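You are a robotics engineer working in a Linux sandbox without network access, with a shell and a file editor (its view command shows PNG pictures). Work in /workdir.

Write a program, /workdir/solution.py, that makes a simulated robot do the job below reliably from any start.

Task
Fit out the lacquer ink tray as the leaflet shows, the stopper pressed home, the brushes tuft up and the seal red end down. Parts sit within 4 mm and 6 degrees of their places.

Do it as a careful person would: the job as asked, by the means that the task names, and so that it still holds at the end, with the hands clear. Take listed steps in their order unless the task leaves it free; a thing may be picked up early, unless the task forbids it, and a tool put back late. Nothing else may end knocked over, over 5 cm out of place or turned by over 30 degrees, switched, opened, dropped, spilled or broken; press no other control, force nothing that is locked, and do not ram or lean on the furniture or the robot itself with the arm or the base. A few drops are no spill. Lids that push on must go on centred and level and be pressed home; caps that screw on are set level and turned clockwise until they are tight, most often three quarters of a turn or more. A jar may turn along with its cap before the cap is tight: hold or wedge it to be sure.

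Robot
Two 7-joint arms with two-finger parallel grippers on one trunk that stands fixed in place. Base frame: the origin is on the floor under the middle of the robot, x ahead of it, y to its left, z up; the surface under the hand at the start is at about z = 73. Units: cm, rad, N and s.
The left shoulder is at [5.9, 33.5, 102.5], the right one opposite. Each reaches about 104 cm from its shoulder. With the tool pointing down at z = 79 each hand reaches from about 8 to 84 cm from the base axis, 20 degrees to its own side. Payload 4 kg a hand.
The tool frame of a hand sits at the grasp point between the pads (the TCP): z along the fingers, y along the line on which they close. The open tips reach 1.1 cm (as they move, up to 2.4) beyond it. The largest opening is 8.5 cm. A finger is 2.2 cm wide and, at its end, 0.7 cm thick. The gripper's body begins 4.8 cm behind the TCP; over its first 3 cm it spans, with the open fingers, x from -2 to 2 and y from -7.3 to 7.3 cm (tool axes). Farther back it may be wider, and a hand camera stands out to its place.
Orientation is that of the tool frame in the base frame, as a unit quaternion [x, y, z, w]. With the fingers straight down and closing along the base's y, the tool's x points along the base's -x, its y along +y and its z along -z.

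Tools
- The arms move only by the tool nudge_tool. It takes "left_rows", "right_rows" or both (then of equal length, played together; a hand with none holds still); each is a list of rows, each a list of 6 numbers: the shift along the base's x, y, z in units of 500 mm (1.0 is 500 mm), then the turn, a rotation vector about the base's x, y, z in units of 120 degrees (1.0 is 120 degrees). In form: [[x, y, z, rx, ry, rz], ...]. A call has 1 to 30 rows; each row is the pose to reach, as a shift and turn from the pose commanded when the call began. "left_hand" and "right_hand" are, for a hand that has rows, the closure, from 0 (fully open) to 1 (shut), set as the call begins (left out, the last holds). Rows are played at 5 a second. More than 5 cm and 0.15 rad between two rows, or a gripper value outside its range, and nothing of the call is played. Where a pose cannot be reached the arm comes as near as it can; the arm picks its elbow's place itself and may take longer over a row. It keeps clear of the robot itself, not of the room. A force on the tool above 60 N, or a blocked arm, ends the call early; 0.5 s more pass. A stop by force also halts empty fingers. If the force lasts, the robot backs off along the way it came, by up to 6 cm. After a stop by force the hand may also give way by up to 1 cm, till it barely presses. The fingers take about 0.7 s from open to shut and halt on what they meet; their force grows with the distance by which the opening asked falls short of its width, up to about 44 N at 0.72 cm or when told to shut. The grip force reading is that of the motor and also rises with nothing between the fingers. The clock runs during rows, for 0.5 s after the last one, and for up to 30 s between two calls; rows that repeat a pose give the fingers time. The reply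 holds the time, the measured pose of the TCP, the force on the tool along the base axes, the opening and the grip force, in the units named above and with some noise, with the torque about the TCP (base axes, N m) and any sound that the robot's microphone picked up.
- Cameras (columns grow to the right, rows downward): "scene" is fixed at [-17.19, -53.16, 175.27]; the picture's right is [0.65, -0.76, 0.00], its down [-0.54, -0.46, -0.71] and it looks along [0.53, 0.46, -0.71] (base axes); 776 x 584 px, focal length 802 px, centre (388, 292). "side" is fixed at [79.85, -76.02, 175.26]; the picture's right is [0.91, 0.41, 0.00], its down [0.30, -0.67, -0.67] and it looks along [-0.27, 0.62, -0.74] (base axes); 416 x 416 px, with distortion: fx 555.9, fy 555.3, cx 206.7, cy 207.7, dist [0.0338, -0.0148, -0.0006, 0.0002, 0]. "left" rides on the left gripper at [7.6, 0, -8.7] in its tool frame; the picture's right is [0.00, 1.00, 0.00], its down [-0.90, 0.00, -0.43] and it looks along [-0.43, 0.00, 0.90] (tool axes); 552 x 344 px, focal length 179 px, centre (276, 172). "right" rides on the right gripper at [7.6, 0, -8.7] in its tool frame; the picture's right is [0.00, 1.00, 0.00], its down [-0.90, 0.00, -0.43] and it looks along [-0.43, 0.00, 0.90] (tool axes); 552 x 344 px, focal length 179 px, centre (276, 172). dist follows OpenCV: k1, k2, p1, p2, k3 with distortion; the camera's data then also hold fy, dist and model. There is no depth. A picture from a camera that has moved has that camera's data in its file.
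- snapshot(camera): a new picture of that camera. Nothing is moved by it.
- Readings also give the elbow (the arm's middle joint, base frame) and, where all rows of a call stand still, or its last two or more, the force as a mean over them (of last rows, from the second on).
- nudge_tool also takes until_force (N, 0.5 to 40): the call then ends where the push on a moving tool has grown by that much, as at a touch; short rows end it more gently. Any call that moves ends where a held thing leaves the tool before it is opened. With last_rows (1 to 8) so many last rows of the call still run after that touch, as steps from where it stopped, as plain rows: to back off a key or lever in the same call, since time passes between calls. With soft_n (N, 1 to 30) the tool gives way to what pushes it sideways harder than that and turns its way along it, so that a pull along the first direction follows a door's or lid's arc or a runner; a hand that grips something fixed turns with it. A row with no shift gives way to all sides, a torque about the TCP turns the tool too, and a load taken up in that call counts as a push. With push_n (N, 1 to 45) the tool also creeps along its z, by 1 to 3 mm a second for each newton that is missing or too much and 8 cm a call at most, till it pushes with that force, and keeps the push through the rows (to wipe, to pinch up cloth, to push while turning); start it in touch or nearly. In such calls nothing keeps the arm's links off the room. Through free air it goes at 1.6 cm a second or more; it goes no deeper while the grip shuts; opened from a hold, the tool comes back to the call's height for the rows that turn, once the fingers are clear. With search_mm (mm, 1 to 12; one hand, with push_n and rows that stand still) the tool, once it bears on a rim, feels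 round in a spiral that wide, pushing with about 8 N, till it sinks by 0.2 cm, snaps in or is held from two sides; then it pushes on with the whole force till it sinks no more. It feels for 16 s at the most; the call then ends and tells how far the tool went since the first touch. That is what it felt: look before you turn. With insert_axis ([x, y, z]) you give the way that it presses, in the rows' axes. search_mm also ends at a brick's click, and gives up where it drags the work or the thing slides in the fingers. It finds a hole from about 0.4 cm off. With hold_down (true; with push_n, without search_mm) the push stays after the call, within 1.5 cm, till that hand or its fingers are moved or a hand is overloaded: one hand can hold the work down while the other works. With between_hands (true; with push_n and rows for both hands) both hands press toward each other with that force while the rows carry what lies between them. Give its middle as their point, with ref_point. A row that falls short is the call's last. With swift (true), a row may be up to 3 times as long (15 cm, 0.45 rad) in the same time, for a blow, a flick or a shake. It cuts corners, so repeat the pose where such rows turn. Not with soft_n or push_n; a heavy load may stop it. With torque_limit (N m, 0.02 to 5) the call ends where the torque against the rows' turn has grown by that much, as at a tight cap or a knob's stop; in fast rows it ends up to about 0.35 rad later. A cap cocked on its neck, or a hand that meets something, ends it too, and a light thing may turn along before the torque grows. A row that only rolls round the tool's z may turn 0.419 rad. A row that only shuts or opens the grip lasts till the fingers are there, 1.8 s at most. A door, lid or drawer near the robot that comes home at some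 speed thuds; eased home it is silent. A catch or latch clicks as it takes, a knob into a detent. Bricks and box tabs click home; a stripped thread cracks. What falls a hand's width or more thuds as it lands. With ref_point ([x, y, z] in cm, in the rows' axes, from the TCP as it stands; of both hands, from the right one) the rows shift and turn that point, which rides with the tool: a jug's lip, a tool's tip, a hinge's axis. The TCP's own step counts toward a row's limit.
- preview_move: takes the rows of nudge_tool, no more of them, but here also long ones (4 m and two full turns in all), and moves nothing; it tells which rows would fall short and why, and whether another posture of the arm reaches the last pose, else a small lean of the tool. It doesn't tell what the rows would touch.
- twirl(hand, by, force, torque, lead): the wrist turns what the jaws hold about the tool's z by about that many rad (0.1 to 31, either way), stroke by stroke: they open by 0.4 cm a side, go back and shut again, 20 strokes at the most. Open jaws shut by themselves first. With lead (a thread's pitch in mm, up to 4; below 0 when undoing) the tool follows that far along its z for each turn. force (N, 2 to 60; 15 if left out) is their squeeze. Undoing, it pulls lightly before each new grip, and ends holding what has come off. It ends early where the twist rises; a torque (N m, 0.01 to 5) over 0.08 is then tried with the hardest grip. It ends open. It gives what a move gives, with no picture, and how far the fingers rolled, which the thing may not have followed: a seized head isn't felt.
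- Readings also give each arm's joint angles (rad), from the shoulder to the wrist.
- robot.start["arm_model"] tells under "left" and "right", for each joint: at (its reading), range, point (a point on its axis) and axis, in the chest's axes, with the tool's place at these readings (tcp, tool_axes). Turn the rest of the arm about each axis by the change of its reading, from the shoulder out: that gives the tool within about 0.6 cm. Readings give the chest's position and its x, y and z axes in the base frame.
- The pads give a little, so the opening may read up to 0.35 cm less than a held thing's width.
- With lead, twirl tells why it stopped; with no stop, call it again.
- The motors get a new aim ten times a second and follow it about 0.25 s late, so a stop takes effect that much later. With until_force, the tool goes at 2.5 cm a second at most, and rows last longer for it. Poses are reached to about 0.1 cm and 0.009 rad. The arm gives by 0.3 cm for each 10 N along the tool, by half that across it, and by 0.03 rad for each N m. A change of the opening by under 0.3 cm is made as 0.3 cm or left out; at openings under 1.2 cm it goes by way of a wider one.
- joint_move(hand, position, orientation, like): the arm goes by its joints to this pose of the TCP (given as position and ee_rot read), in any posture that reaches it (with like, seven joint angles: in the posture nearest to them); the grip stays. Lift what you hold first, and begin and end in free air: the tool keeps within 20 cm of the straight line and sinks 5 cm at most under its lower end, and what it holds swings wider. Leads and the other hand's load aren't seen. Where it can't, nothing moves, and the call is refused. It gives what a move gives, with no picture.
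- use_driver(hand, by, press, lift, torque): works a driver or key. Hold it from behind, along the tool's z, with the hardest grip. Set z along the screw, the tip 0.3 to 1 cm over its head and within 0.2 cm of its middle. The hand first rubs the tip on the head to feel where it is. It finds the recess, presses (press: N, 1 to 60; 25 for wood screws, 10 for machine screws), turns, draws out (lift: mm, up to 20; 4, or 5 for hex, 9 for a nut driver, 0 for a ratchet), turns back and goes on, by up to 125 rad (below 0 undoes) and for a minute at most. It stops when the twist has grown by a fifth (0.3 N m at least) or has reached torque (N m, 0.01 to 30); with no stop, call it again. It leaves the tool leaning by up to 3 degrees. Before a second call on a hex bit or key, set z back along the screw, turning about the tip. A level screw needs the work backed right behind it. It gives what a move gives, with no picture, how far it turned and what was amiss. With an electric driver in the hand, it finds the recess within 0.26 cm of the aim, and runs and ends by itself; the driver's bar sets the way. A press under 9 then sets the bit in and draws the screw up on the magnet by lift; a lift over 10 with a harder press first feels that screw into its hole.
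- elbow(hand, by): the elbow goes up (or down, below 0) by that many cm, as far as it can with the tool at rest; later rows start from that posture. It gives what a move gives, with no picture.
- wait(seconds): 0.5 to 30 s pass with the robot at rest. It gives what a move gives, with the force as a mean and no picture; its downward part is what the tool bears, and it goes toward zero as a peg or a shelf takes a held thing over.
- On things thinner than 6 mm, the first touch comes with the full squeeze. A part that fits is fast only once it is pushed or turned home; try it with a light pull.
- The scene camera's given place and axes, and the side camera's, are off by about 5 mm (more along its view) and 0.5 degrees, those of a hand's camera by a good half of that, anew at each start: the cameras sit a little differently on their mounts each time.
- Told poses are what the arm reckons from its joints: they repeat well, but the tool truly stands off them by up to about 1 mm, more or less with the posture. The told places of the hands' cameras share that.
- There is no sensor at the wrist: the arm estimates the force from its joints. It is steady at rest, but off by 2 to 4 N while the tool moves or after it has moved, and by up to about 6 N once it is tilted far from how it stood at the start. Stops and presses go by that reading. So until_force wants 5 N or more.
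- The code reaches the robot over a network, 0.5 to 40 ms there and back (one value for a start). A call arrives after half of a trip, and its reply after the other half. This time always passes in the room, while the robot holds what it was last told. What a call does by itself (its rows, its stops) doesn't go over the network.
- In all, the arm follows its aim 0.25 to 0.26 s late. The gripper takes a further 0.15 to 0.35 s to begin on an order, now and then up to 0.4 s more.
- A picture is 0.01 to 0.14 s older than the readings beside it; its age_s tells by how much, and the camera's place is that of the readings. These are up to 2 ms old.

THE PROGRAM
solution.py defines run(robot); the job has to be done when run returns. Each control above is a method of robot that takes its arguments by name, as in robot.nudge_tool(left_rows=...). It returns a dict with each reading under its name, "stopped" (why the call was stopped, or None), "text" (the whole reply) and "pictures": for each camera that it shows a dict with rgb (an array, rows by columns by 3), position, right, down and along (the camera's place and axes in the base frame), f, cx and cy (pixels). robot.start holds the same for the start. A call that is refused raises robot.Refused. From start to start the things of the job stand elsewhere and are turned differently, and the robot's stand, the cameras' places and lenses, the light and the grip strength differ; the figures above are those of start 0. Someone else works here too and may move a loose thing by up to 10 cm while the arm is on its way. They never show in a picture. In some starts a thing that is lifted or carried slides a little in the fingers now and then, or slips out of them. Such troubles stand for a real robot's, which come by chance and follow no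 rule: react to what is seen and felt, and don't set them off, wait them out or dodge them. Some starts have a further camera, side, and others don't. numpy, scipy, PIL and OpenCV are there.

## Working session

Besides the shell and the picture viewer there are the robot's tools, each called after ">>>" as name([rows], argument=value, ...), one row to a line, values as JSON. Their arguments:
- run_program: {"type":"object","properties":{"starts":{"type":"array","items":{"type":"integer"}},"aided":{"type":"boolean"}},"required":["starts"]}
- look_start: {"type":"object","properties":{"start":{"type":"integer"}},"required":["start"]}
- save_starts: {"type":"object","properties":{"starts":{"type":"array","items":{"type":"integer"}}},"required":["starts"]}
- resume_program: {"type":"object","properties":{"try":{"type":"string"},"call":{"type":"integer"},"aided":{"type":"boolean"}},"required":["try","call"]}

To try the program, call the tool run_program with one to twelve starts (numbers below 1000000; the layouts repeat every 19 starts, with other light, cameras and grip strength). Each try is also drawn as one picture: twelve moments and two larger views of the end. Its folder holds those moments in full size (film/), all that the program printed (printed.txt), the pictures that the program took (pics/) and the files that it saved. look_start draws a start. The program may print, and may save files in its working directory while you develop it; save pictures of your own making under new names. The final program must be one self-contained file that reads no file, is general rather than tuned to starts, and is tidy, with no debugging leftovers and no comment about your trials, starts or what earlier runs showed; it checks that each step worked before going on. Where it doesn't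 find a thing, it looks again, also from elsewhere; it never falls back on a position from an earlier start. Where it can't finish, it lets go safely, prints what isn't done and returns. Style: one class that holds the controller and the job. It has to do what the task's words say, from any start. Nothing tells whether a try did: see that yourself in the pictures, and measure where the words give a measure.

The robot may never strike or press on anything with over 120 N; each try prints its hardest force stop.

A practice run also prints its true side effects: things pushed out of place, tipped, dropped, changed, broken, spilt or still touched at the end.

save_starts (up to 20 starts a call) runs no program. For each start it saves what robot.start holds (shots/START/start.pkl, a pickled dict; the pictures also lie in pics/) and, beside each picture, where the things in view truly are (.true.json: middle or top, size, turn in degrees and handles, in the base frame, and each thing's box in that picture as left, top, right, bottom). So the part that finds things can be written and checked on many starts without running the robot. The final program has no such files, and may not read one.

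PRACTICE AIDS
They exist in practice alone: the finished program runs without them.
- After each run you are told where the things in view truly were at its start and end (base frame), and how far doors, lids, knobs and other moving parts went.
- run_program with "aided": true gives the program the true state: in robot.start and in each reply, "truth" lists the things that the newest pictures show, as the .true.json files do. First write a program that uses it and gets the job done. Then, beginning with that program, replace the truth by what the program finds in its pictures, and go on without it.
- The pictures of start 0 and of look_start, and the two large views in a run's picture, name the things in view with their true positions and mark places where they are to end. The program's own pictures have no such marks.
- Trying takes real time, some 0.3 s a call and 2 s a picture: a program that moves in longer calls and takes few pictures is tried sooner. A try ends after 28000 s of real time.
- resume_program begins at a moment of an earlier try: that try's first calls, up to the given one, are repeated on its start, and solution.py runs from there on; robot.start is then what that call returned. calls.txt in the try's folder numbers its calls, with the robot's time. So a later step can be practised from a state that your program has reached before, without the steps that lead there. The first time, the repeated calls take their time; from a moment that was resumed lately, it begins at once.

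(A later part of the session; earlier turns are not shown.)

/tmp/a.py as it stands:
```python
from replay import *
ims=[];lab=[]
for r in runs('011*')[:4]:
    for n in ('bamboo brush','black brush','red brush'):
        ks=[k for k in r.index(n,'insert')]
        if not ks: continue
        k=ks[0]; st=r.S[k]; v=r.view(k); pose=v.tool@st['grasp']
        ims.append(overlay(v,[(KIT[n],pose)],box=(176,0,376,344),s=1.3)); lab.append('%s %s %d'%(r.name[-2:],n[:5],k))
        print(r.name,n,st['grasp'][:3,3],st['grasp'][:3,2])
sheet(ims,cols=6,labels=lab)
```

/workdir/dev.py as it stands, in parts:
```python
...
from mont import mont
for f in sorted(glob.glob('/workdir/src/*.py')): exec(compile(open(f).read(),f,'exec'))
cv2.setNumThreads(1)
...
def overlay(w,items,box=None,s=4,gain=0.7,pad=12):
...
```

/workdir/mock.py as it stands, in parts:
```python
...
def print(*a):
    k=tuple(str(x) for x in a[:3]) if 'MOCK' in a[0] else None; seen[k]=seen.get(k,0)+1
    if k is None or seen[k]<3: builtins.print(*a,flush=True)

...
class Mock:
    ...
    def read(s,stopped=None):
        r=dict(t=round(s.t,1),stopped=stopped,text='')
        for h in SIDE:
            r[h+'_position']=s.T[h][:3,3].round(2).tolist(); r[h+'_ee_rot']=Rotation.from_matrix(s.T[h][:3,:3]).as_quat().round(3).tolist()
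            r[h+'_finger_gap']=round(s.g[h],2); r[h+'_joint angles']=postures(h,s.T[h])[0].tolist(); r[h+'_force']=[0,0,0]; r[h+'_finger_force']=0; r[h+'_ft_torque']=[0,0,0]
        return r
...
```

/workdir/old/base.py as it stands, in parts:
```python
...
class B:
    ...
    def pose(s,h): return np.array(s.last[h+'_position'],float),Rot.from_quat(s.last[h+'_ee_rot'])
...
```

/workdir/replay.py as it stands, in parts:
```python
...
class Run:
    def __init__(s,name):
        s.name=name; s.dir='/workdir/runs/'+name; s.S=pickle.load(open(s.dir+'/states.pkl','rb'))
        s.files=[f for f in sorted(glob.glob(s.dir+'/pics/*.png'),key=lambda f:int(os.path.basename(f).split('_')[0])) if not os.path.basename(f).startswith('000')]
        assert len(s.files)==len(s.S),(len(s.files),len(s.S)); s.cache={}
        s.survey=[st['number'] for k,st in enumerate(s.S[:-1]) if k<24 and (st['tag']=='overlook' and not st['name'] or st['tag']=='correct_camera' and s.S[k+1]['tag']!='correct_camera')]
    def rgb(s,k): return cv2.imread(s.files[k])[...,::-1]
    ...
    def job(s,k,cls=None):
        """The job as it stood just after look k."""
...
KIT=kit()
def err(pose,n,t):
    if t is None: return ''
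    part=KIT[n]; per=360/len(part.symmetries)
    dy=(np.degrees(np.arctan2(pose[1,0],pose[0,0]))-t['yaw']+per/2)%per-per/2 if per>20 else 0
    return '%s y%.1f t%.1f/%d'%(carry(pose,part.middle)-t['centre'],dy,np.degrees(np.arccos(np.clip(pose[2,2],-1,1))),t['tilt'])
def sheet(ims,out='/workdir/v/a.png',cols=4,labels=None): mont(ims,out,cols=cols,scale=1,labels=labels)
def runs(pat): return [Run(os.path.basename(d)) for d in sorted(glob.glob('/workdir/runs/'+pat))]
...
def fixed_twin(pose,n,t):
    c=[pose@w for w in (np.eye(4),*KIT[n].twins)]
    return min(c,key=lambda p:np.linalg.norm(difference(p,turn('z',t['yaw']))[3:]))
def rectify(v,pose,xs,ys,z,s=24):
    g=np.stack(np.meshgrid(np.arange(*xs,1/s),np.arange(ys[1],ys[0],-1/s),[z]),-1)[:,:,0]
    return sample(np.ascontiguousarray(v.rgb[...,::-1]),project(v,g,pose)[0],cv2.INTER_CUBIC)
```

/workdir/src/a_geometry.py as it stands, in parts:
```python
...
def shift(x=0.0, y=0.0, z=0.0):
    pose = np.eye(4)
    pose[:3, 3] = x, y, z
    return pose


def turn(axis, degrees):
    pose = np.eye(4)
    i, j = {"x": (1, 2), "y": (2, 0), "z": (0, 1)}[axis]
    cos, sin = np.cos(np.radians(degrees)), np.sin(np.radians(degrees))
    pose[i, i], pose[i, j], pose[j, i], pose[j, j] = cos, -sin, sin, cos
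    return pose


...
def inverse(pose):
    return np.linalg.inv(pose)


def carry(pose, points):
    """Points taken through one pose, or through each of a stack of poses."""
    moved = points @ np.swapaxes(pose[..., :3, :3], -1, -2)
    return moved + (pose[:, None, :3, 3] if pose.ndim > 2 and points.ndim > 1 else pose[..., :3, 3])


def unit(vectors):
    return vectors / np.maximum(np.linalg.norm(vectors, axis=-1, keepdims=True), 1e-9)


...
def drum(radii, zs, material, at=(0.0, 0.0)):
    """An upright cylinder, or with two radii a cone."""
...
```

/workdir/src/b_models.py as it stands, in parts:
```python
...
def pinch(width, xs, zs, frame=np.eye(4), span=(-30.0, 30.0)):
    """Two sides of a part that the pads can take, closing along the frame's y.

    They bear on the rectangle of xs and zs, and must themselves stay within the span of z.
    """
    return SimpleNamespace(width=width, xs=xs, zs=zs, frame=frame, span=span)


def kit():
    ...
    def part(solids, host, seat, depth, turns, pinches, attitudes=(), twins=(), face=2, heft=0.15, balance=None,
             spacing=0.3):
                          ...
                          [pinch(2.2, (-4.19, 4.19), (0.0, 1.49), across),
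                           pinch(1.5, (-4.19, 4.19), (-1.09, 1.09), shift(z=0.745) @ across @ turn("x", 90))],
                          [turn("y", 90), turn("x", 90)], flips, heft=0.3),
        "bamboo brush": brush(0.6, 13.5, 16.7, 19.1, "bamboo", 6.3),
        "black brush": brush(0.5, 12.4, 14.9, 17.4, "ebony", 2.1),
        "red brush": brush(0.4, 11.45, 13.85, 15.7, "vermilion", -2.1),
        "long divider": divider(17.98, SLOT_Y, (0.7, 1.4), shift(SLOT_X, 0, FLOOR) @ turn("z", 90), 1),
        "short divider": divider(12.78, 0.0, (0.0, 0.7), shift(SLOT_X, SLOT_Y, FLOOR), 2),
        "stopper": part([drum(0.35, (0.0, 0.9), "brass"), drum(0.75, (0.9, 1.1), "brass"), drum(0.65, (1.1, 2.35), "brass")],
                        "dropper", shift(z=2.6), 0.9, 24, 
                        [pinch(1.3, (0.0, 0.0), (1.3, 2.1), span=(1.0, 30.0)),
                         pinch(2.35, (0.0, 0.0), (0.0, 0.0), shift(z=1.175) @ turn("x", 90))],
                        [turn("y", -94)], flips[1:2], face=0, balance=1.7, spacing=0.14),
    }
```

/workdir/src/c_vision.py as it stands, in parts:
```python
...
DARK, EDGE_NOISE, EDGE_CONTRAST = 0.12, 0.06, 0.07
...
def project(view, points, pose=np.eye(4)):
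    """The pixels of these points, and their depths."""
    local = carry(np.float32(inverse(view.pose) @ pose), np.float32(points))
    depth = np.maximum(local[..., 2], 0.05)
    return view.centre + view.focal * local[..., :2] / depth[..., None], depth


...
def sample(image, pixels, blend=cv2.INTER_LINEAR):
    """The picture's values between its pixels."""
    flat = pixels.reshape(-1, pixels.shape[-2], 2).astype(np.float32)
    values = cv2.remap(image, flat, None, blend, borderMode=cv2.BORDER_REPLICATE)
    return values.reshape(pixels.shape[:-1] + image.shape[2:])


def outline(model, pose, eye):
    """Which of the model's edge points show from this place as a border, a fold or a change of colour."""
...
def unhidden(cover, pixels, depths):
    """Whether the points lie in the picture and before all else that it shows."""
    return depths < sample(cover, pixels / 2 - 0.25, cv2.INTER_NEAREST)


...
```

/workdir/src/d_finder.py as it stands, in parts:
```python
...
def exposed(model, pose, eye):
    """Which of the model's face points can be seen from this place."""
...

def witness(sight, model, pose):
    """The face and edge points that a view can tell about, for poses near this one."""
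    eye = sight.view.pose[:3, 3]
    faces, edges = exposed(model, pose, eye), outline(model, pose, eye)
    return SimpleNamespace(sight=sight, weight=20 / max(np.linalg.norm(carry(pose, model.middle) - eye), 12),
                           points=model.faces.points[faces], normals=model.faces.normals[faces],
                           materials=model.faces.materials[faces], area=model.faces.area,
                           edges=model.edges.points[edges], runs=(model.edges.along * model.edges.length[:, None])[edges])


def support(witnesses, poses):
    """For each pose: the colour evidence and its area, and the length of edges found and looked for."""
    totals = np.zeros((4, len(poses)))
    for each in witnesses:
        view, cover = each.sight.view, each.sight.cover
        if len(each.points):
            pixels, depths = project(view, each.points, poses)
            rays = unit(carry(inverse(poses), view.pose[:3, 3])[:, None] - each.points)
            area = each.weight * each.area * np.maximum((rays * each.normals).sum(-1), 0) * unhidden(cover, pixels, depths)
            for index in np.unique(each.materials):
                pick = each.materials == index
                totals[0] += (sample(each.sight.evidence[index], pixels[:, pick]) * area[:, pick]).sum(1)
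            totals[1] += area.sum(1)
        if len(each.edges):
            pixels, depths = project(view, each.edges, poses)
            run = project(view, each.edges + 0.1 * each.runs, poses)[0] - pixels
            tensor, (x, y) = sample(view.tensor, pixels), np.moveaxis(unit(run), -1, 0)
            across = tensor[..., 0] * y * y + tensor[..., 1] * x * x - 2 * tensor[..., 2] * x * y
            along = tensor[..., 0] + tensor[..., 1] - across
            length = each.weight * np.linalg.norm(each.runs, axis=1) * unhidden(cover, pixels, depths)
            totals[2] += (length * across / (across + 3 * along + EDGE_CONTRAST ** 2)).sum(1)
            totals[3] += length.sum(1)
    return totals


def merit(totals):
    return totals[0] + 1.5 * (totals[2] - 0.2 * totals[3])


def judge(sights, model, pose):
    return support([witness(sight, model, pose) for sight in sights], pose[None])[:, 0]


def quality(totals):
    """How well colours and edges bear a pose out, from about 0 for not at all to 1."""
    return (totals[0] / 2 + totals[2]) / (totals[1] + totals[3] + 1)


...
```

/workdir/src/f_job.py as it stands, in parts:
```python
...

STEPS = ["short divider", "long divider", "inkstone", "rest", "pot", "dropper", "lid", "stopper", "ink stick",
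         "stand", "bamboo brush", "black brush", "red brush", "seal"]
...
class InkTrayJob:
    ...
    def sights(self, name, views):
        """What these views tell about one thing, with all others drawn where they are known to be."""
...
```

View /workdir/v/a.png

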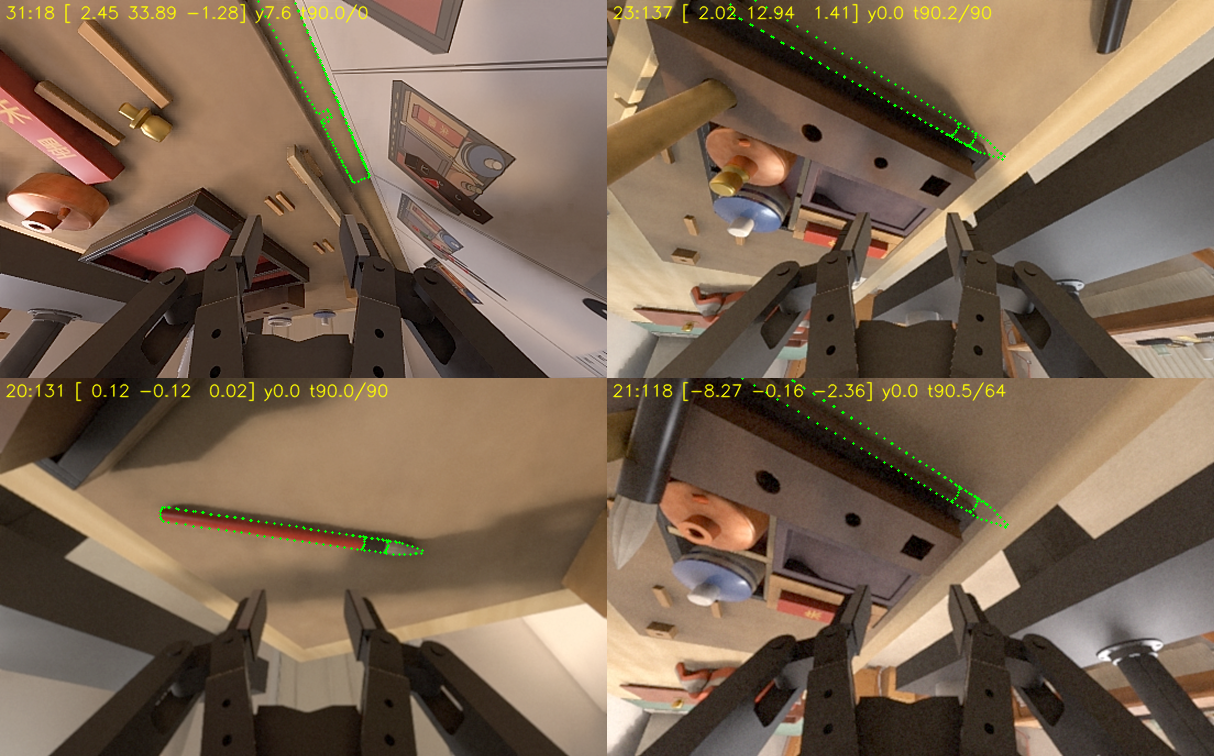

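```bash
cd /workdir && echo $PYTHONPATH && cat > py <<'E'
#!/bin/bash
cd /workdir; PYTHONPATH=/workdir:$PYTHONPATH exec python "$@"
E
chmod +x py; ./py /tmp/a.py
```

```text
011_start19 bamboo brush [4.6  0.   9.39] [-0.5   0.   -0.86]
011_start19 black brush [3.79 0.   8.09] [-0.5   0.   -0.86]
011_start19 red brush [3.23 0.   6.98] [-0.5   0.   -0.86]
011_start20 bamboo brush [4.62 0.   9.48] [-0.5   0.   -0.87]
011_start20 black brush [3.89 0.   8.16] [-0.5   0.   -0.87]
011_start20 red brush [3.22 0.   6.97] [-0.5   0.   -0.87]
011_start21 bamboo brush [4.61 0.   9.45] [-0.5   0.   -0.87]
011_start21 black brush [3.96 0.   8.13] [-0.5   0.   -0.86]
011_start21 red brush [3.27 0.   7.02] [-0.5   0.   -0.87]
011_start23 bamboo brush [4.67 0.   9.48] [-0.5   0.   -0.87]
011_start23 black brush [3.95 0.   8.16] [-0.5   0.   -0.86]
```

View /workdir/v/a.png

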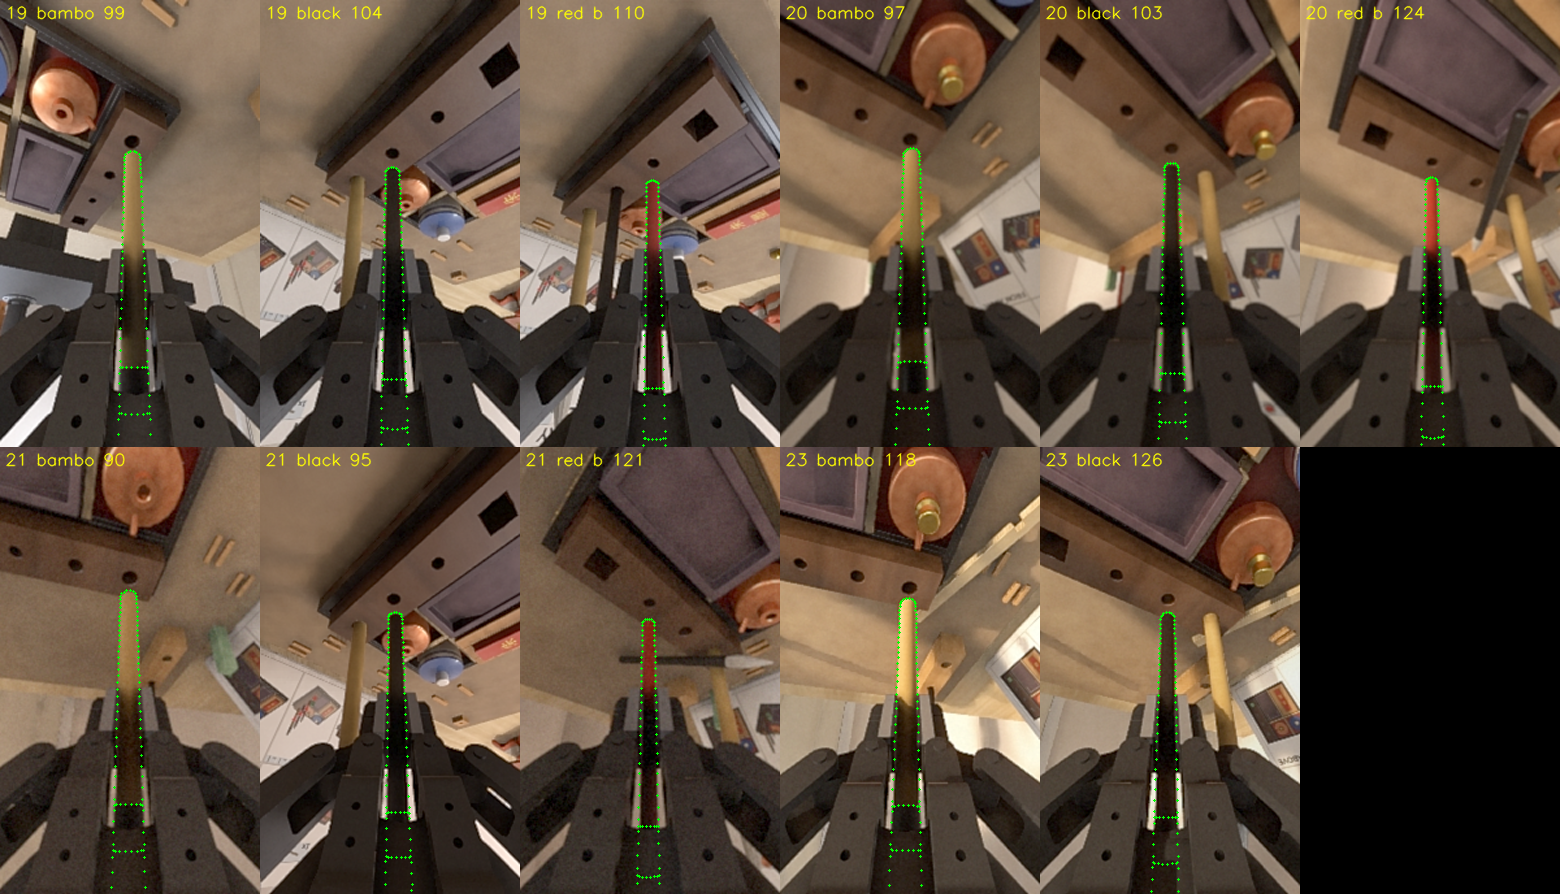

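```bash
cd /workdir && cp -r src old/src_011 && python - <<'E'
import re
p='src/c_vision.py'; s=open(p).read()
a=s.index('def witness('); b=s.index('def merit(')
s=s[:a]+'''def witness(sight, model, pose):
    """The face and edge points that a view can tell about, for poses near this one."""
    eye = sight.view.pose[:3, 3]
    faces, edges = exposed(model, pose, eye), outline(model, pose, eye)
    distance = np.linalg.norm(carry(pose, model.middle) - eye)
    return SimpleNamespace(sight=sight, distance=distance, weight=20 / max(distance, 12),
                           points=model.faces.points[faces], normals=model.faces.normals[faces],
                           materials=model.faces.materials[faces], area=model.faces.area,
                           edges=model.edges.points[edges], along=model.edges.along[edges],
                           lengths=model.edges.length[edges])


def support(witnesses, poses):
    """For each pose: the colour evidence and its area, and the length of edges found and looked for.

    Areas and lengths count by how large they appear, so a pose gains nothing by filling the same pixels otherwise.
    """
    totals = np.zeros((4, len(poses)))
    for each in witnesses:
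        view, cover = each.sight.view, each.sight.cover
        eyes = carry(inverse(poses), view.pose[:3, 3])

        def apparent(points, directions):
            ranges = np.sqrt((eyes ** 2).sum(1)[:, None] - 2 * eyes @ points.T + (points ** 2).sum(1))
            return each.distance / ranges, (eyes @ directions.T - (points * directions).sum(1)) / ranges

        if len(each.points):
            pixels, depths = project(view, each.points, poses)
            scale, cosine = apparent(each.points, each.normals)
            area = each.weight * each.area * scale ** 2 * np.maximum(cosine, 0) * unhidden(cover, pixels, depths)
            for index in np.unique(each.materials):
                pick = each.materials == index
                totals[0] += (sample(each.sight.evidence[index], pixels[:, pick]) * area[:, pick]).sum(1)
            totals[1] += area.sum(1)
        if len(each.edges):
            pixels, depths = project(view, each.edges, poses)
            run = project(view, each.edges + 0.03 * each.along, poses)[0] - pixels
            tensor, (x, y) = sample(view.tensor, pixels), np.moveaxis(unit(run), -1, 0)
            across = tensor[..., 0] * y * y + tensor[..., 1] * x * x - 2 * tensor[..., 2] * x * y
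            along = tensor[..., 0] + tensor[..., 1] - across
            scale, cosine = apparent(each.edges, each.along)
            length = each.weight * each.lengths * scale * np.sqrt(1.0001 - cosine ** 2) * unhidden(cover, pixels, depths)
            totals[2] += (length * across / (across + 3 * along + EDGE_CONTRAST ** 2)).sum(1)
            totals[3] += length.sum(1)
    return totals


'''+s[b:]
open(p,'w').write(s)
p='src/b_models.py'; s=open(p).read()
a=s.index('        "stopper": part(')
s=s[:a]+'''        "stopper": part([drum((0.28, 0.35), (0.0, 0.12), "brass"), drum(0.35, (0.12, 0.8), "brass"),
                         drum(0.75, (0.8, 1.02), "brass"), drum((0.38, 0.65), (1.02, 1.55), "brass"),
                         drum(0.65, (1.55, 2.38), "brass")], "dropper", shift(z=2.7), 0.8, 24,
                        [pinch(1.3, (0.0, 0.0), (1.55, 2.3), span=(1.05, 30.0)),
                         pinch(2.38, (0.0, 0.0), (0.0, 0.0), shift(z=1.19) @ turn("x", 90))],
                        [turn("y", -94)], flips[1:2], face=0, balance=1.7, spacing=0.14),
    }
'''
open(p,'w').write(s)
E
cat > /tmp/a.py <<'E'
from replay import *
ims=[];lab=[]
for r in runs('011*'):
    for k in r.index('stopper'):
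        st=r.S[k]; t=st['truth'].get('stopper')
        if st['tag'] in('overlook',) or t is None: continue
        print(r.name[-2:],k,st['tag'],st['hand'][0],st['held'] or '',t['centre'],t['tilt'],t['yaw'],err(st['poses']['stopper'],'stopper',t))
E
./py /tmp/a.py | cut -c1-110 | awk 'NR<=200' | head -150
```

```text
19 56 peek l  [69.4, 38.1, 74.6] 94 3.0 [0.28 0.43 0.07] y0.0 t86.0/94
19 57 peek l  [69.4, 38.1, 74.6] 94 3.0 [0.28 0.43 0.05] y0.0 t94.0/94
19 58 peek l  [69.4, 38.1, 74.6] 94 3.0 [0.28 0.43 0.05] y0.0 t94.0/94
19 67 peek l  [69.4, 38.1, 74.6] 94 3.0 [0.35 0.46 0.56] y0.0 t25.5/94
19 68 peek l  [69.4, 38.1, 74.6] 94 3.0 [0.35 0.46 0.05] y0.0 t94.0/94
19 69 peek l  [69.4, 38.1, 74.6] 94 3.0 [0.35 0.46 0.05] y0.0 t94.0/94
19 78 peek l  [69.4, 38.1, 74.6] 94 3.0 [0.38 0.41 0.37] y0.0 t37.9/94
19 79 approach l  [69.4, 38.1, 74.6] 94 3.0 [-0.12 -0.06  0.29] y0.0 t108.7/94
19 80 set_down l stopper [49.6, 29.6, 76.6] 86 -68.0 [-0.06 -0.17  0.06] y0.0 t86.4/86
19 81 peek l  [49.5, 29.7, 74.6] 94 -24.0 [-0.02 -0.25  0.06] y0.0 t86.2/94
19 82 approach l  [49.5, 29.7, 74.6] 94 -24.0 [ 0.   -0.23  0.05] y0.0 t94.0/94
19 83 set_down l stopper [49.4, 29.5, 76.6] 87 -64.0 [ 0.06 -0.12  0.06] y0.0 t86.1/87
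19 84 peek l  [49.5, 29.5, 74.6] 94 -23.0 [ 0.08 -0.08  0.04] y0.0 t85.7/94
19 85 approach l  [49.5, 29.5, 74.6] 94 -23.0 [ 0.04 -0.16 -0.01] y0.0 t101.3/94
19 86 set_down l stopper [49.4, 29.5, 76.7] 76 148.0 [ 0.08 -0.11 -0.05] y0.0 t86.0/76
20 74 peek l  [50.9, 23.8, 74.6] 94 105.0 [-0.03 -0.06  0.04] y0.0 t94.0/94
20 75 approach l  [50.9, 23.8, 74.6] 94 105.0 [-0.03  0.05  0.04] y0.0 t94.0/94
20 76 insert l stopper [51.8, 1.3, 81.1] 2 -128.0 [-0.03 -0.03  0.14] y0.0 t0.3/2
20 77 insert l stopper [52.0, 1.2, 79.9] 2 -129.0 [-0.02 -0.1   0.03] y0.0 t0.4/2
20 78 peek l  [52.2, 0.9, 78.4] 0 -131.0 [-0.31  0.19  0.25] y0.0 t0.0/0
21 53 peek l  [62.7, 32.6, 74.6] 94 105.0 [-0.63 -0.24  0.63] y0.0 t9.3/94
21 54 peek l  [62.7, 32.6, 74.6] 94 105.0 [-0.63 -0.24  0.05] y0.0 t94.0/94
21 55 peek l  [62.7, 32.6, 74.6] 94 105.0 [-0.63 -0.24  0.05] y0.0 t94.0/94
21 64 peek l  [62.7, 32.6, 74.6] 94 105.0 [ 0.01 -0.13  0.03] y0.0 t94.0/94
21 65 approach l  [62.7, 32.6, 74.6] 94 105.0 [ 0.08 -0.04  0.07] y0.0 t86.0/94
21 66 set_down l stopper [44.4, 24.6, 76.7] 90 -46.0 [ 0.04 -0.1   0.01] y0.0 t85.9/90
21 67 peek l  [44.6, 24.8, 74.6] 94 -37.0 [-0.12 -0.35  0.13] y0.0 t86.3/94
21 68 approach l  [44.6, 24.8, 74.6] 94 -37.0 [-0.14 -0.18  0.04] y0.0 t94.0/94
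21 69 set_down l stopper [44.2, 24.6, 76.6] 86 -54.0 [ 0.09 -0.11 -0.01] y0.0 t86.2/86
21 70 peek l  [44.5, 24.7, 74.6] 94 -38.0 [-0.07 -0.16  0.07] y0.0 t86.3/94
21 71 approach l  [44.5, 24.7, 74.6] 94 -38.0 [-0.17 -0.08 -0.13] y0.0 t100.1/94
21 72 set_down l stopper [44.3, 24.5, 76.8] 76 -162.0 [ 0.09 -0.01 -0.04] y0.0 t86.1/76
23 65 peek r  [50.1, 4.4, 74.6] 94 145.0 [-0.23 -0.37  0.52] y0.0 t24.9/94
23 66 peek r  [50.1, 4.4, 74.6] 94 145.0 [-0.23 -0.37  0.05] y0.0 t94.0/94
23 67 peek r  [50.1, 4.4, 74.6] 94 145.0 [-0.23 -0.37  0.05] y0.0 t94.0/94
23 76 peek r  [50.1, 4.4, 74.6] 94 145.0 [0.39 0.19 0.47] y0.0 t0.0/94
23 77 peek r  [50.1, 4.4, 74.6] 94 145.0 [0.39 0.19 0.05] y0.0 t94.0/94
23 78 peek r  [50.1, 4.4, 74.6] 94 145.0 [0.39 0.19 0.05] y0.0 t94.0/94
23 87 peek r  [50.1, 4.4, 74.6] 94 145.0 [0.08 0.03 0.07] y0.0 t106.7/94
23 88 approach r  [50.1, 4.4, 74.6] 94 145.0 [-0.11 -0.08  0.04] y0.0 t94.0/94
23 89 set_down r stopper [39.4, 14.6, 76.6] 80 -89.0 [ 0.02 -0.16  0.09] y0.0 t85.7/80
23 90 peek r  [39.0, 14.1, 74.6] 94 35.0 [0.42 0.31 0.14] y0.0 t86.2/94
23 91 approach r  [39.0, 14.1, 74.6] 94 35.0 [-0.    0.08  0.04] y0.0 t94.0/94
23 92 set_down r stopper [39.3, 14.4, 76.6] 86 40.0 [0.04 0.02 0.02] y0.0 t85.8/86
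23 93 peek r  [39.5, 14.5, 74.6] 94 50.0 [-0.06 -0.11  0.04] y0.0 t86.4/94
23 94 approach r  [39.5, 14.5, 74.6] 94 50.0 [-0.08  0.03  0.04] y0.0 t94.0/94
23 95 insert r stopper [46.9, -8.9, 81.3] 2 -43.0 [-0.03  0.02 -0.09] y0.0 t0.4/2
23 96 insert r stopper [46.9, -8.9, 79.9] 2 -43.0 [-0.05 -0.03 -0.04] y0.0 t0.2/2
23 97 peek r  [47.1, -8.8, 78.4] 0 -43.0 [-0.3  -0.19  0.05] y0.0 t0.0/0
26 53 peek r  [62.8, 15.8, 74.6] 94 -62.0 [-0.13 -0.41  0.04] y0.0 t94.0/94
26 54 peek l  [62.8, 15.8, 74.6] 94 -62.0 [-0.15 -0.69  0.49] y0.0 t149.7/94
26 55 peek l  [62.8, 15.8, 74.6] 94 -62.0 [-0.15 -0.69  0.05] y0.0 t94.0/94
26 56 peek l  [62.8, 15.8, 74.6] 94 -62.0 [-0.15 -0.69  0.05] y0.0 t94.0/94
26 65 peek r  [62.8, 15.8, 74.6] 94 -62.0 [-0.06 -0.03  0.07] y0.0 t86.0/94
26 66 approach l  [62.8, 15.8, 74.6] 94 -62.0 [-0.04  0.08  0.07] y0.0 t86.0/94
26 67 insert l stopper [66.8, -9.0, 81.2] 8 88.0 [-0.04  0.06 -0.02] y0.0 t0.2/8
26 68 insert l stopper [66.6, -8.6, 79.3] 15 94.0 [ 0.05 -0.44  0.49] y0.0 t0.2/15
26 69 insert l stopper [66.8, -8.8, 79.7] 23 92.0 [ 0.05 -0.53  0.46] y0.0 t0.4/23
26 70 insert l stopper [66.7, -8.2, 79.7] 25 90.0 [ 0.08 -0.63  0.44] y0.0 t0.3/25
26 71 insert l stopper [66.6, -8.2, 79.6] 26 89.0 [ 0.12 -0.62  0.46] y0.0 t0.9/26
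26 72 insert l stopper [66.8, -8.2, 79.2] 26 90.0 [ 0.08 -0.68  0.43] y0.0 t0.3/26
26 73 insert l stopper [67.1, -8.3, 79.1] 26 90.0 [ 0.02 -0.68  0.46] y0.0 t0.1/26
26 74 insert l stopper [66.9, -8.6, 79.1] 26 89.0 [ 0.06 -0.68  0.47] y0.0 t0.1/26
26 75 insert l stopper [67.2, -8.7, 79.6] 29 87.0 [ 0.09 -0.69  0.38] y0.0 t0.3/29
26 76 insert l stopper [67.3, -8.5, 79.2] 29 86.0 [ 0.03 -0.7   0.42] y0.0 t0.4/29
26 77 insert l stopper [67.3, -8.8, 79.2] 28 86.0 [ 0.03 -0.78  0.42] y0.0 t0.3/28
26 78 insert l stopper [66.9, -8.6, 79.4] 27 88.0 [ 0.05 -0.67  0.38] y0.0 t0.3/27
26 79 insert l stopper [67.0, -8.7, 79.2] 29 87.0 [-0.   -0.69  0.46] y0.0 t0.0/29
26 80 set_down l stopper [59.2, 15.3, 76.6] 28 82.0 [ 0.03 -0.77  0.43] y0.0 t0.3/28
26 81 peek l  [59.9, 13.3, 74.6] 94 -5.0 [-0.52  1.19  1.56] y0.0 t0.5/94
26 82 peek l  [59.9, 13.3, 74.6] 94 -5.0 [-0.52  1.19  0.05] y0.0 t94.0/94
26 83 peek l  [59.9, 13.3, 74.6] 94 -5.0 [-0.52  1.19  0.05] y0.0 t94.0/94
26 92 peek r  [59.9, 13.3, 74.6] 94 -5.0 [0.01 0.08 0.04] y0.0 t94.0/94
26 93 approach l  [59.9, 13.3, 74.6] 94 -5.0 [-0.04  0.05  0.12] y0.0 t103.9/94
26 94 set_down l stopper [59.3, 14.6, 76.6] 74 -9.0 [ 0.07 -0.08  0.12] y0.0 t86.1/74
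26 95 peek l  [59.5, 14.7, 74.6] 94 -27.0 [-0.15 -0.13 -0.32] y0.0 t85.9/94
26 96 approach l  [59.5, 14.7, 74.6] 94 -27.0 [ 0.08 -0.01  0.06] y0.0 t86.0/94
26 97 insert l stopper [67.3, -9.5, 81.2] 8 68.0 [-0.01  0.13  0.01] y0.0 t0.3/8
26 98 insert l stopper [67.2, -9.5, 79.7] 6 68.0 [-0.03  0.13  0.05] y0.0 t0.4/6
31 51 peek r  [57.7, 17.0, 74.6] 94 -170.0 [ 0.09 -0.52  0.43] y0.0 t22.7/94
31 52 peek r  [57.7, 17.0, 74.6] 94 -170.0 [ 0.09 -0.52  0.05] y0.0 t94.0/94
31 53 peek r  [57.7, 17.0, 74.6] 94 -170.0 [ 0.09 -0.52  0.05] y0.0 t94.0/94
31 62 peek r  [57.7, 17.0, 74.6] 94 -170.0 [ 0.16 -0.59  0.48] y0.0 t0.0/94
31 63 approach r  [57.7, 17.0, 74.6] 94 -170.0 [-0.27 -0.48  0.41] y0.0 t23.6/94
31 64 peek l  [58.0, 16.9, 74.6] 94 -166.0 [-0.35 -0.43  0.27] y0.0 t42.2/94
31 65 peek l  [58.0, 16.9, 74.6] 94 -166.0 [-0.35 -0.43  0.05] y0.0 t94.0/94
31 66 peek l  [58.0, 16.9, 74.6] 94 -166.0 [-0.35 -0.43  0.05] y0.0 t94.0/94
31 75 peek r  [58.0, 16.9, 74.6] 94 -166.0 [ 0.22 -0.63  0.48] y0.0 t0.0/94
31 76 peek r  [58.0, 16.9, 74.6] 94 -166.0 [ 0.22 -0.63  0.05] y0.0 t94.0/94
31 77 peek r  [58.0, 16.9, 74.6] 94 -166.0 [ 0.22 -0.63  0.05] y0.0 t94.0/94
31 86 peek r  [58.0, 16.9, 74.6] 94 -166.0 [ 0.11 -0.61  0.52] y0.0 t20.0/94
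31 87 approach l  [58.0, 16.9, 74.6] 94 -166.0 [ 0.04 -0.1   0.03] y0.0 t94.0/94
31 88 set_down l stopper [43.2, 25.5, 76.6] 86 -49.0 [-0.05 -0.01  0.04] y0.0 t86.3/86
31 89 peek l  [43.3, 25.5, 74.6] 94 -42.0 [-0.1   0.01  0.06] y0.0 t85.8/94
31 90 approach l  [43.3, 25.5, 74.6] 94 -42.0 [ 0.01  0.04 -0.  ] y0.0 t96.4/94
31 91 set_down l stopper [43.2, 25.5, 76.6] 86 -48.0 [-0.11 -0.02  0.05] y0.0 t86.0/86Traceback (most recent call last):
  File "<stdin>", line 3, in <module>
ValueError: substring not found
```

```bash
cd /workdir && grep -n "^def \|^# ---" src/c_vision.py src/d_finder.py | cut -c1-60 | tr '\n' ' ' && cat > ed.py <<'E'
"""Edits on the sources: put(name, text) replaces a function or method, sub(old, new) replaces text."""
import glob,re
def _files(): return sorted(glob.glob('/workdir/src/*.py'))
def sub(old,new,files=None):
    hits=[f for f in files or _files() if old in open(f).read()]
    assert len(hits)==1 and open(hits[0]).read().count(old)==1,(old,hits)
    s=open(hits[0]).read(); open(hits[0],'w').write(s.replace(old,new))
def put(name,text,method=False):
    ind='    ' if method else ''
    pat=re.compile(r'^(?:%s@.*\n)?%sdef %s\(.*\n(?:(?:%s    .*)?\n)*'%(ind,ind,name,ind),re.M)
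    hits=[(f,m) for f in _files() if ('f_job' in f)==method for m in pat.finditer(open(f).read())]
    assert len(hits)==1,(name,len(hits))
    f,m=hits[0]; s=open(f).read(); old=m.group(0); tail=old[len(old.rstrip('\n')):]
    open(f,'w').write(s[:m.start()]+(text.strip('\n')+tail if text.strip() else '')+s[m.end():])
def meth(name,text): put(name,text,True)
E
cat > /tmp/e.py <<'E'
from ed import *
put('witness','''
def witness(sight, model, pose):
    """The face and edge points that a view can tell about, for poses near this one."""
    eye = sight.view.pose[:3, 3]
    faces, edges = exposed(model, pose, eye), outline(model, pose, eye)
    distance = np.linalg.norm(carry(pose, model.middle) - eye)
    return SimpleNamespace(sight=sight, distance=distance, weight=20 / max(distance, 12),
                           points=model.faces.points[faces], normals=model.faces.normals[faces],
                           materials=model.faces.materials[faces], area=model.faces.area,
                           edges=model.edges.points[edges], along=model.edges.along[edges],
                           lengths=model.edges.length[edges])


def bearings(eyes, points, directions):
    """How far each point is from each eye, and the cosine between its direction and the way there."""
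    ranges = np.sqrt((eyes ** 2).sum(1)[:, None] - 2 * eyes @ points.T + (points ** 2).sum(1))
    return ranges, (eyes @ directions.T - (points * directions).sum(1)) / ranges
''')
put('support','''
def support(witnesses, poses):
    """For each pose: the colour evidence and its area, and the length of edges found and looked for.

    Areas and lengths count as large as they appear, so a pose gains nothing by filling the same pixels otherwise.
    """
    totals = np.zeros((4, len(poses)))
    for each in witnesses:
        view, cover = each.sight.view, each.sight.cover
        eyes = carry(inverse(poses), view.pose[:3, 3])
        if len(each.points):
            pixels, depths = project(view, each.points, poses)
            ranges, cosines = bearings(eyes, each.points, each.normals)
            area = each.weight * each.area * (each.distance / ranges) ** 2 * np.maximum(cosines, 0)
            area *= unhidden(cover, pixels, depths)
            for index in np.unique(each.materials):
                pick = each.materials == index
                totals[0] += (sample(each.sight.evidence[index], pixels[:, pick]) * area[:, pick]).sum(1)
            totals[1] += area.sum(1)
        if len(each.edges):
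            pixels, depths = project(view, each.edges, poses)
            run = project(view, each.edges + 0.03 * each.along, poses)[0] - pixels
            tensor, (x, y) = sample(view.tensor, pixels), np.moveaxis(unit(run), -1, 0)
            across = tensor[..., 0] * y * y + tensor[..., 1] * x * x - 2 * tensor[..., 2] * x * y
            along = tensor[..., 0] + tensor[..., 1] - across
            ranges, cosines = bearings(eyes, each.edges, each.along)
            length = each.weight * each.lengths * each.distance / ranges * np.sqrt(1.0001 - cosines ** 2)
            length *= unhidden(cover, pixels, depths)
            totals[2] += (length * across / (across + 3 * along + EDGE_CONTRAST ** 2)).sum(1)
            totals[3] += length.sum(1)
    return totals
''')
p='/workdir/src/b_models.py'; s=open(p).read()
a=s.index('        "stopper": part(')
s=s[:a]+'''        "stopper": part([drum((0.28, 0.35), (0.0, 0.12), "brass"), drum(0.35, (0.12, 0.8), "brass"),
                         drum(0.75, (0.8, 1.02), "brass"), drum((0.38, 0.65), (1.02, 1.55), "brass"),
                         drum(0.65, (1.55, 2.38), "brass")], "dropper", shift(z=2.7), 0.8, 24,
                        [pinch(1.3, (0.0, 0.0), (1.55, 2.3), span=(1.05, 30.0)),
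                         pinch(2.38, (0.0, 0.0), (0.0, 0.0), shift(z=1.19) @ turn("x", 90))],
                        [turn("y", -94)], face=0, balance=1.7, spacing=0.14),
    }
'''
open(p,'w').write(s)
E
./py /tmp/e.py && cat > /tmp/a.py <<'E'
from replay import *
ims=[];lab=[]
for run,k,n in (('31',18,'short divider'),('23',137,'black brush'),('21',118,'black brush'),('20',131,'red brush'),('19',17,'short divider'),('19',56,'stopper'),('31',63,'stopper')):
    r=Run('011_start'+run); j=r.job(k); v=r.view(k); part=KIT[n]; s=j.sights(n,[v])[0]; t=judge([s],part,j.poses[n]); print(run,k,n,r.S[k]['tag'],t,'col %.2f edge %.2f q %.2f'%(t[0]/t[1],t[2]/t[3],quality(t)))
    e=s.evidence[part.faces.materials[0]]; ims+= [overlay(v,[(part,j.poses[n])],box=(0,0,552,344),s=.7),cv2.resize(cv2.applyColorMap(np.uint8((e+2)*63),cv2.COLORMAP_JET),None,fx=.7,fy=.7)]; lab+=[run+' '+n,'']
sheet(ims,cols=4,labels=lab)
E
./py /tmp/a.py
```

```text
src/c_vision.py:3:# ---------------------------------------- src/c_vision.py:8:def view_of(picture): src/c_vision.py:21:def project(view, points, pose=np.eye(4)) src/c_vision.py:28:def render(view, solids): src/c_vision.py:48:def sample(image, pixels, blend=cv2.INTER src/c_vision.py:55:def outline(model, pose, eye): src/c_vision.py:74:def unhidden(cover, pixels, depths): src/c_vision.py:79:def edge_terms(sight, model, pose, reach) src/c_vision.py:109:def robust_step(matrix, offsets, weights src/c_vision.py:119:def springs(spread, axes=np.eye(3)): src/c_vision.py:125:def align(sights, model, pose, stiffness src/d_finder.py:3:def likelihood(features, material): src/d_finder.py:12:def lighting(view, expected, usual): src/d_finder.py:25:def sight_of(view, layers, model, board_c src/d_finder.py:45:def exposed(model, pose, eye): src/d_finder.py:55:def witness(sight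, model, pose): src/d_finder.py:65:def support(witnesses, poses): src/d_finder.py:90:def merit(totals): src/d_finder.py:94:def judge(sights, model, pose): src/d_finder.py:98:def quality(totals): src/d_finder.py:103:def clearest(sights, model, pose, count) src/d_finder.py:112:def rested(model, poses, floors): src/d_finder.py:120:def leeway(model, distance): src/d_finder.py:126:def polish(sights, model, pose, spread,  src/d_finder.py:145:def laid(model, attitude): src/d_finder.py:150:def seeds(sights, model, attitudes, grou src/d_finder.py:181:def levelled(model, pose): src/d_finder.py:194:def squared(model, pose): src/d_finder.py:203:def calibrate(sights, model, guess): 31 18 short divider peek [ 3.47 22.35  3.95 53.05] col 0.16 edge 0.07 q 0.07
23 137 black brush peek [27.78 20.25 28.35 53.78] col 1.37 edge 0.53 q 0.56
21 118 black brush peek [16.35 19.17 26.02 69.02] col 0.85 edge 0.38 q 0.38
20 131 red brush peek [24.27 17.24 41.82 58.11] col 1.41 edge 0.72 q 0.71Traceback (most recent call last):
  File "/tmp/a.py", line 4, in <module>
    r=Run('011_start'+run); j=r.job(k); v=r.view(k); part=KIT[n]; s=j.sights(n,[v])[0]; t=judge([s],part,j.poses[n]); print(run,k,n,r.S[k]['tag'],t,'col %.2f edge %.2f q %.2f'%(t[0]/t[1],t[2]/t[3],quality(t)))
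                                                                                                         ~~~~~~~^^^
KeyError: 'short divider'
```

View /workdir/v/a.png

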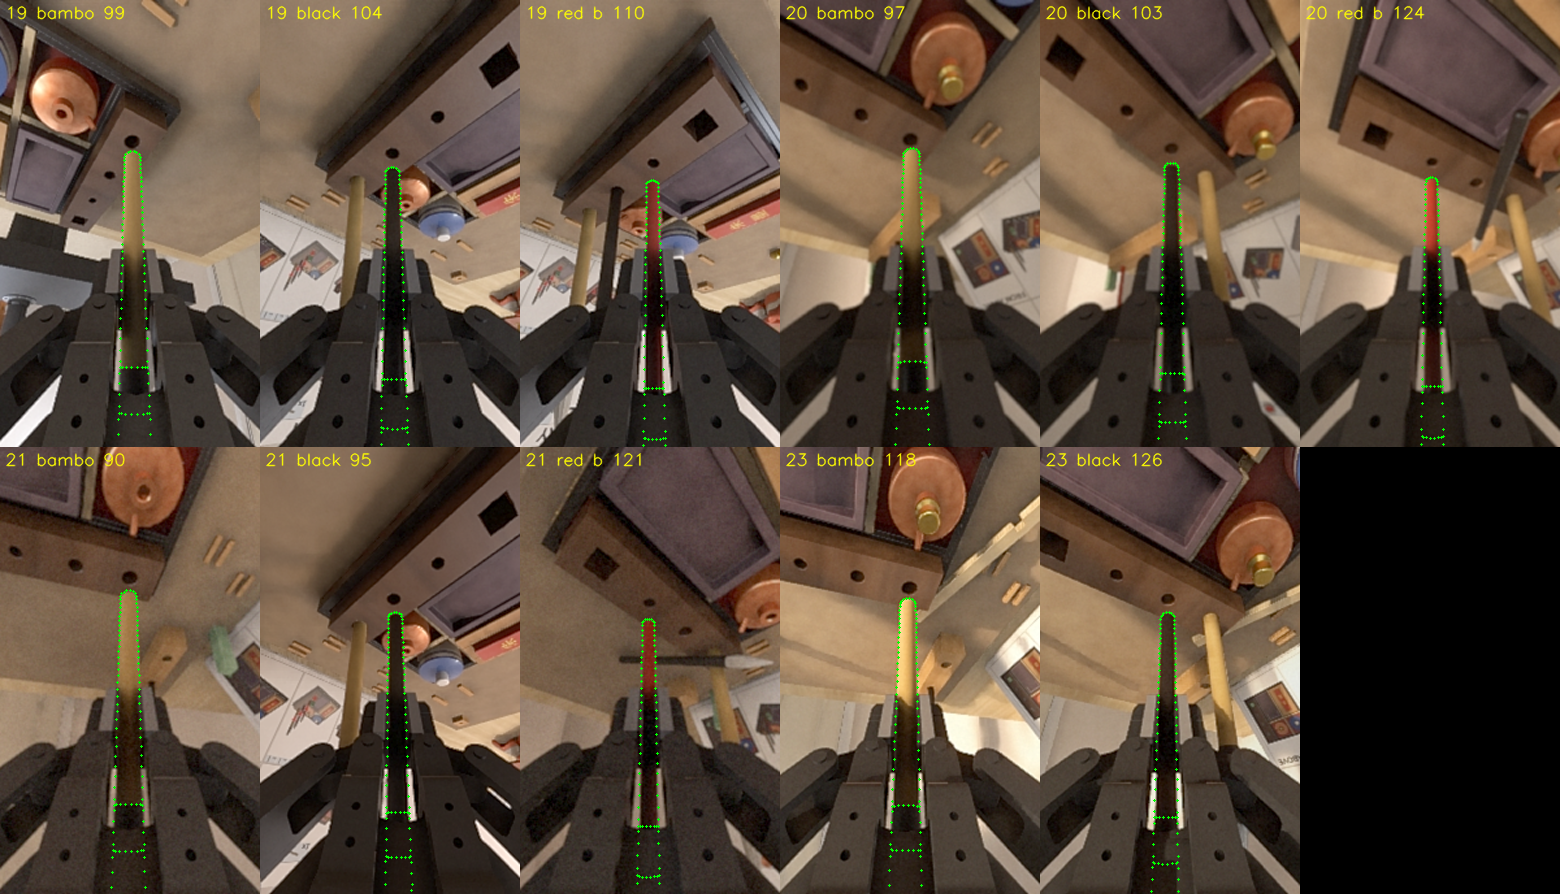

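```bash
cd /workdir && sed -i "s/('19',17,/('19',18,/; s/s=j.sights(n,\[v\])\[0\];/j.poses[n]=r.S[k+1]['poses'][n] if 'div' in n else j.poses[n]; s=j.sights(n,[v])[0];/" /tmp/a.py && ./py /tmp/a.py; grep -E "divider" runs/011_start31/log.txt | head -8 | cut -c1-160
```

```text
31 18 short divider peek [25.37 22.49 43.07 54.01] col 1.13 edge 0.80 q 0.72
23 137 black brush peek [27.78 20.25 28.35 53.78] col 1.37 edge 0.53 q 0.56
21 118 black brush peek [16.35 19.17 26.02 69.02] col 0.85 edge 0.38 q 0.38
20 131 red brush peek [24.27 17.24 41.82 58.11] col 1.41 edge 0.72 q 0.71
19 18 short divider peek [15.78 23.84 44.58 57.98] col 0.66 edge 0.77 q 0.63
19 56 stopper peek [ 3.94  4.43  4.32 24.05] col 0.89 edge 0.18 q 0.21
31 63 stopper approach [ 2.06  2.57  6.21 16.97] col 0.80 edge 0.37 q 0.35
   48 find long divider 10 q 0.74 err [-0.02  0.02 -0.02] yaw 0.1 tilt 0.0/0
   48 find short divider 10 q 0.50 err [ 1.76 35.9  -0.23] yaw 9.2 tilt 72.2/0
   48 === attempt short divider
   79   track short divider True [0.71 0.67 0.72 0.71] err [ 2.45 34.34 -1.28] yaw 7.6 tilt 90.0/0
   79   resolve short divider True err [ 2.45 33.89 -1.28] yaw 7.6 tilt 90.0/0
   79 !! FAIL short divider the fingers cannot take it where it lies
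   91 === attempt short divider
   92   track short divider True [0.74 0.7  0.72 0.74] err [ 2.44 32.11 -1.3 ] yaw 7.6 tilt 90.0/0
```

View /workdir/v/a.png

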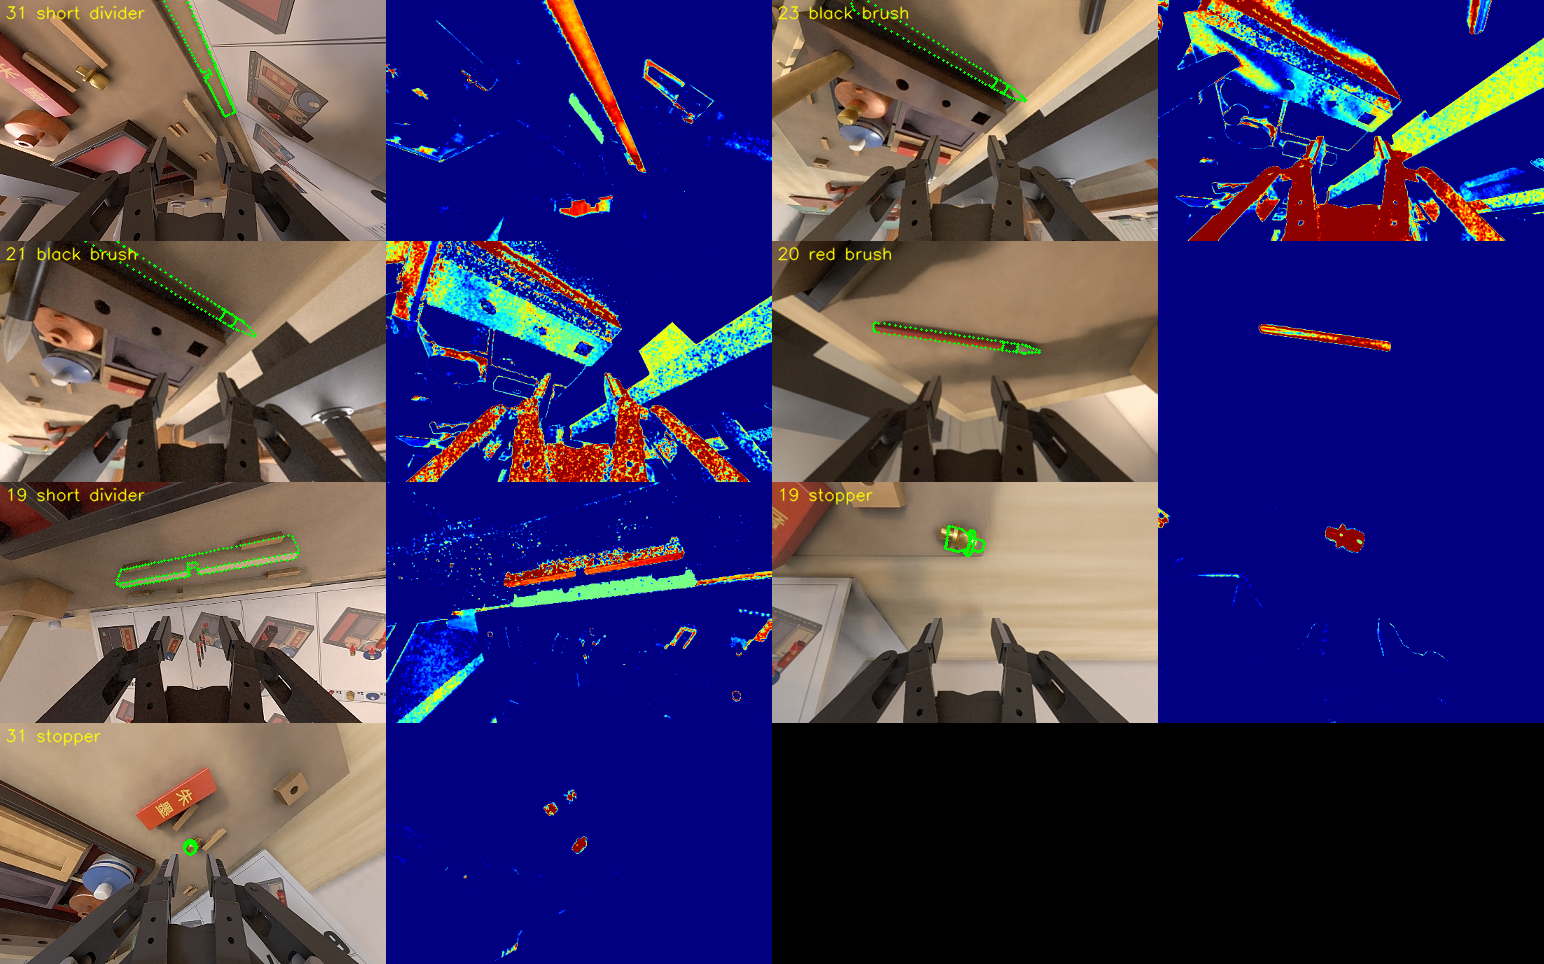

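```bash
cd /workdir && cat > /tmp/a.py <<'E'
from replay import *
ims=[];lab=[];acc=[]
for r in runs('011*')+runs('009*'):
    for n,xs,ys,z in (('inkstone',(-2.8,2.8),(-5.4,5.4),2.2),):
        for k in [k for k in r.index(n) if r.S[k]['tag'] in('peek','approach')][:3]:
            st=r.S[k]; t=st['truth'][n]
            if k+1>=len(r.S) or r.S[k+1]['held']: pose=st['poses'][n]
            else: pose=r.S[k+1]['poses'][n]
            pose=fixed_twin(pose,n,t); v=r.view(k); eye=carry(inverse(pose),v.pose[:3,3])
            im=rectify(v,pose,xs,ys,z,16); ims.append(np.uint8(np.clip(im*(130/np.median(im)),0,255))); lab.append('%d %d %d'%tuple(eye))
sheet(ims,cols=15,labels=lab)
E
./py /tmp/a.py 2>&1 | tail -3
```

```text
    assert len(s.files)==len(s.S),(len(s.files),len(s.S)); s.cache={}
           ^^^^^^^^^^^^^^^^^^^^^^
AssertionError: (1, 0)
```

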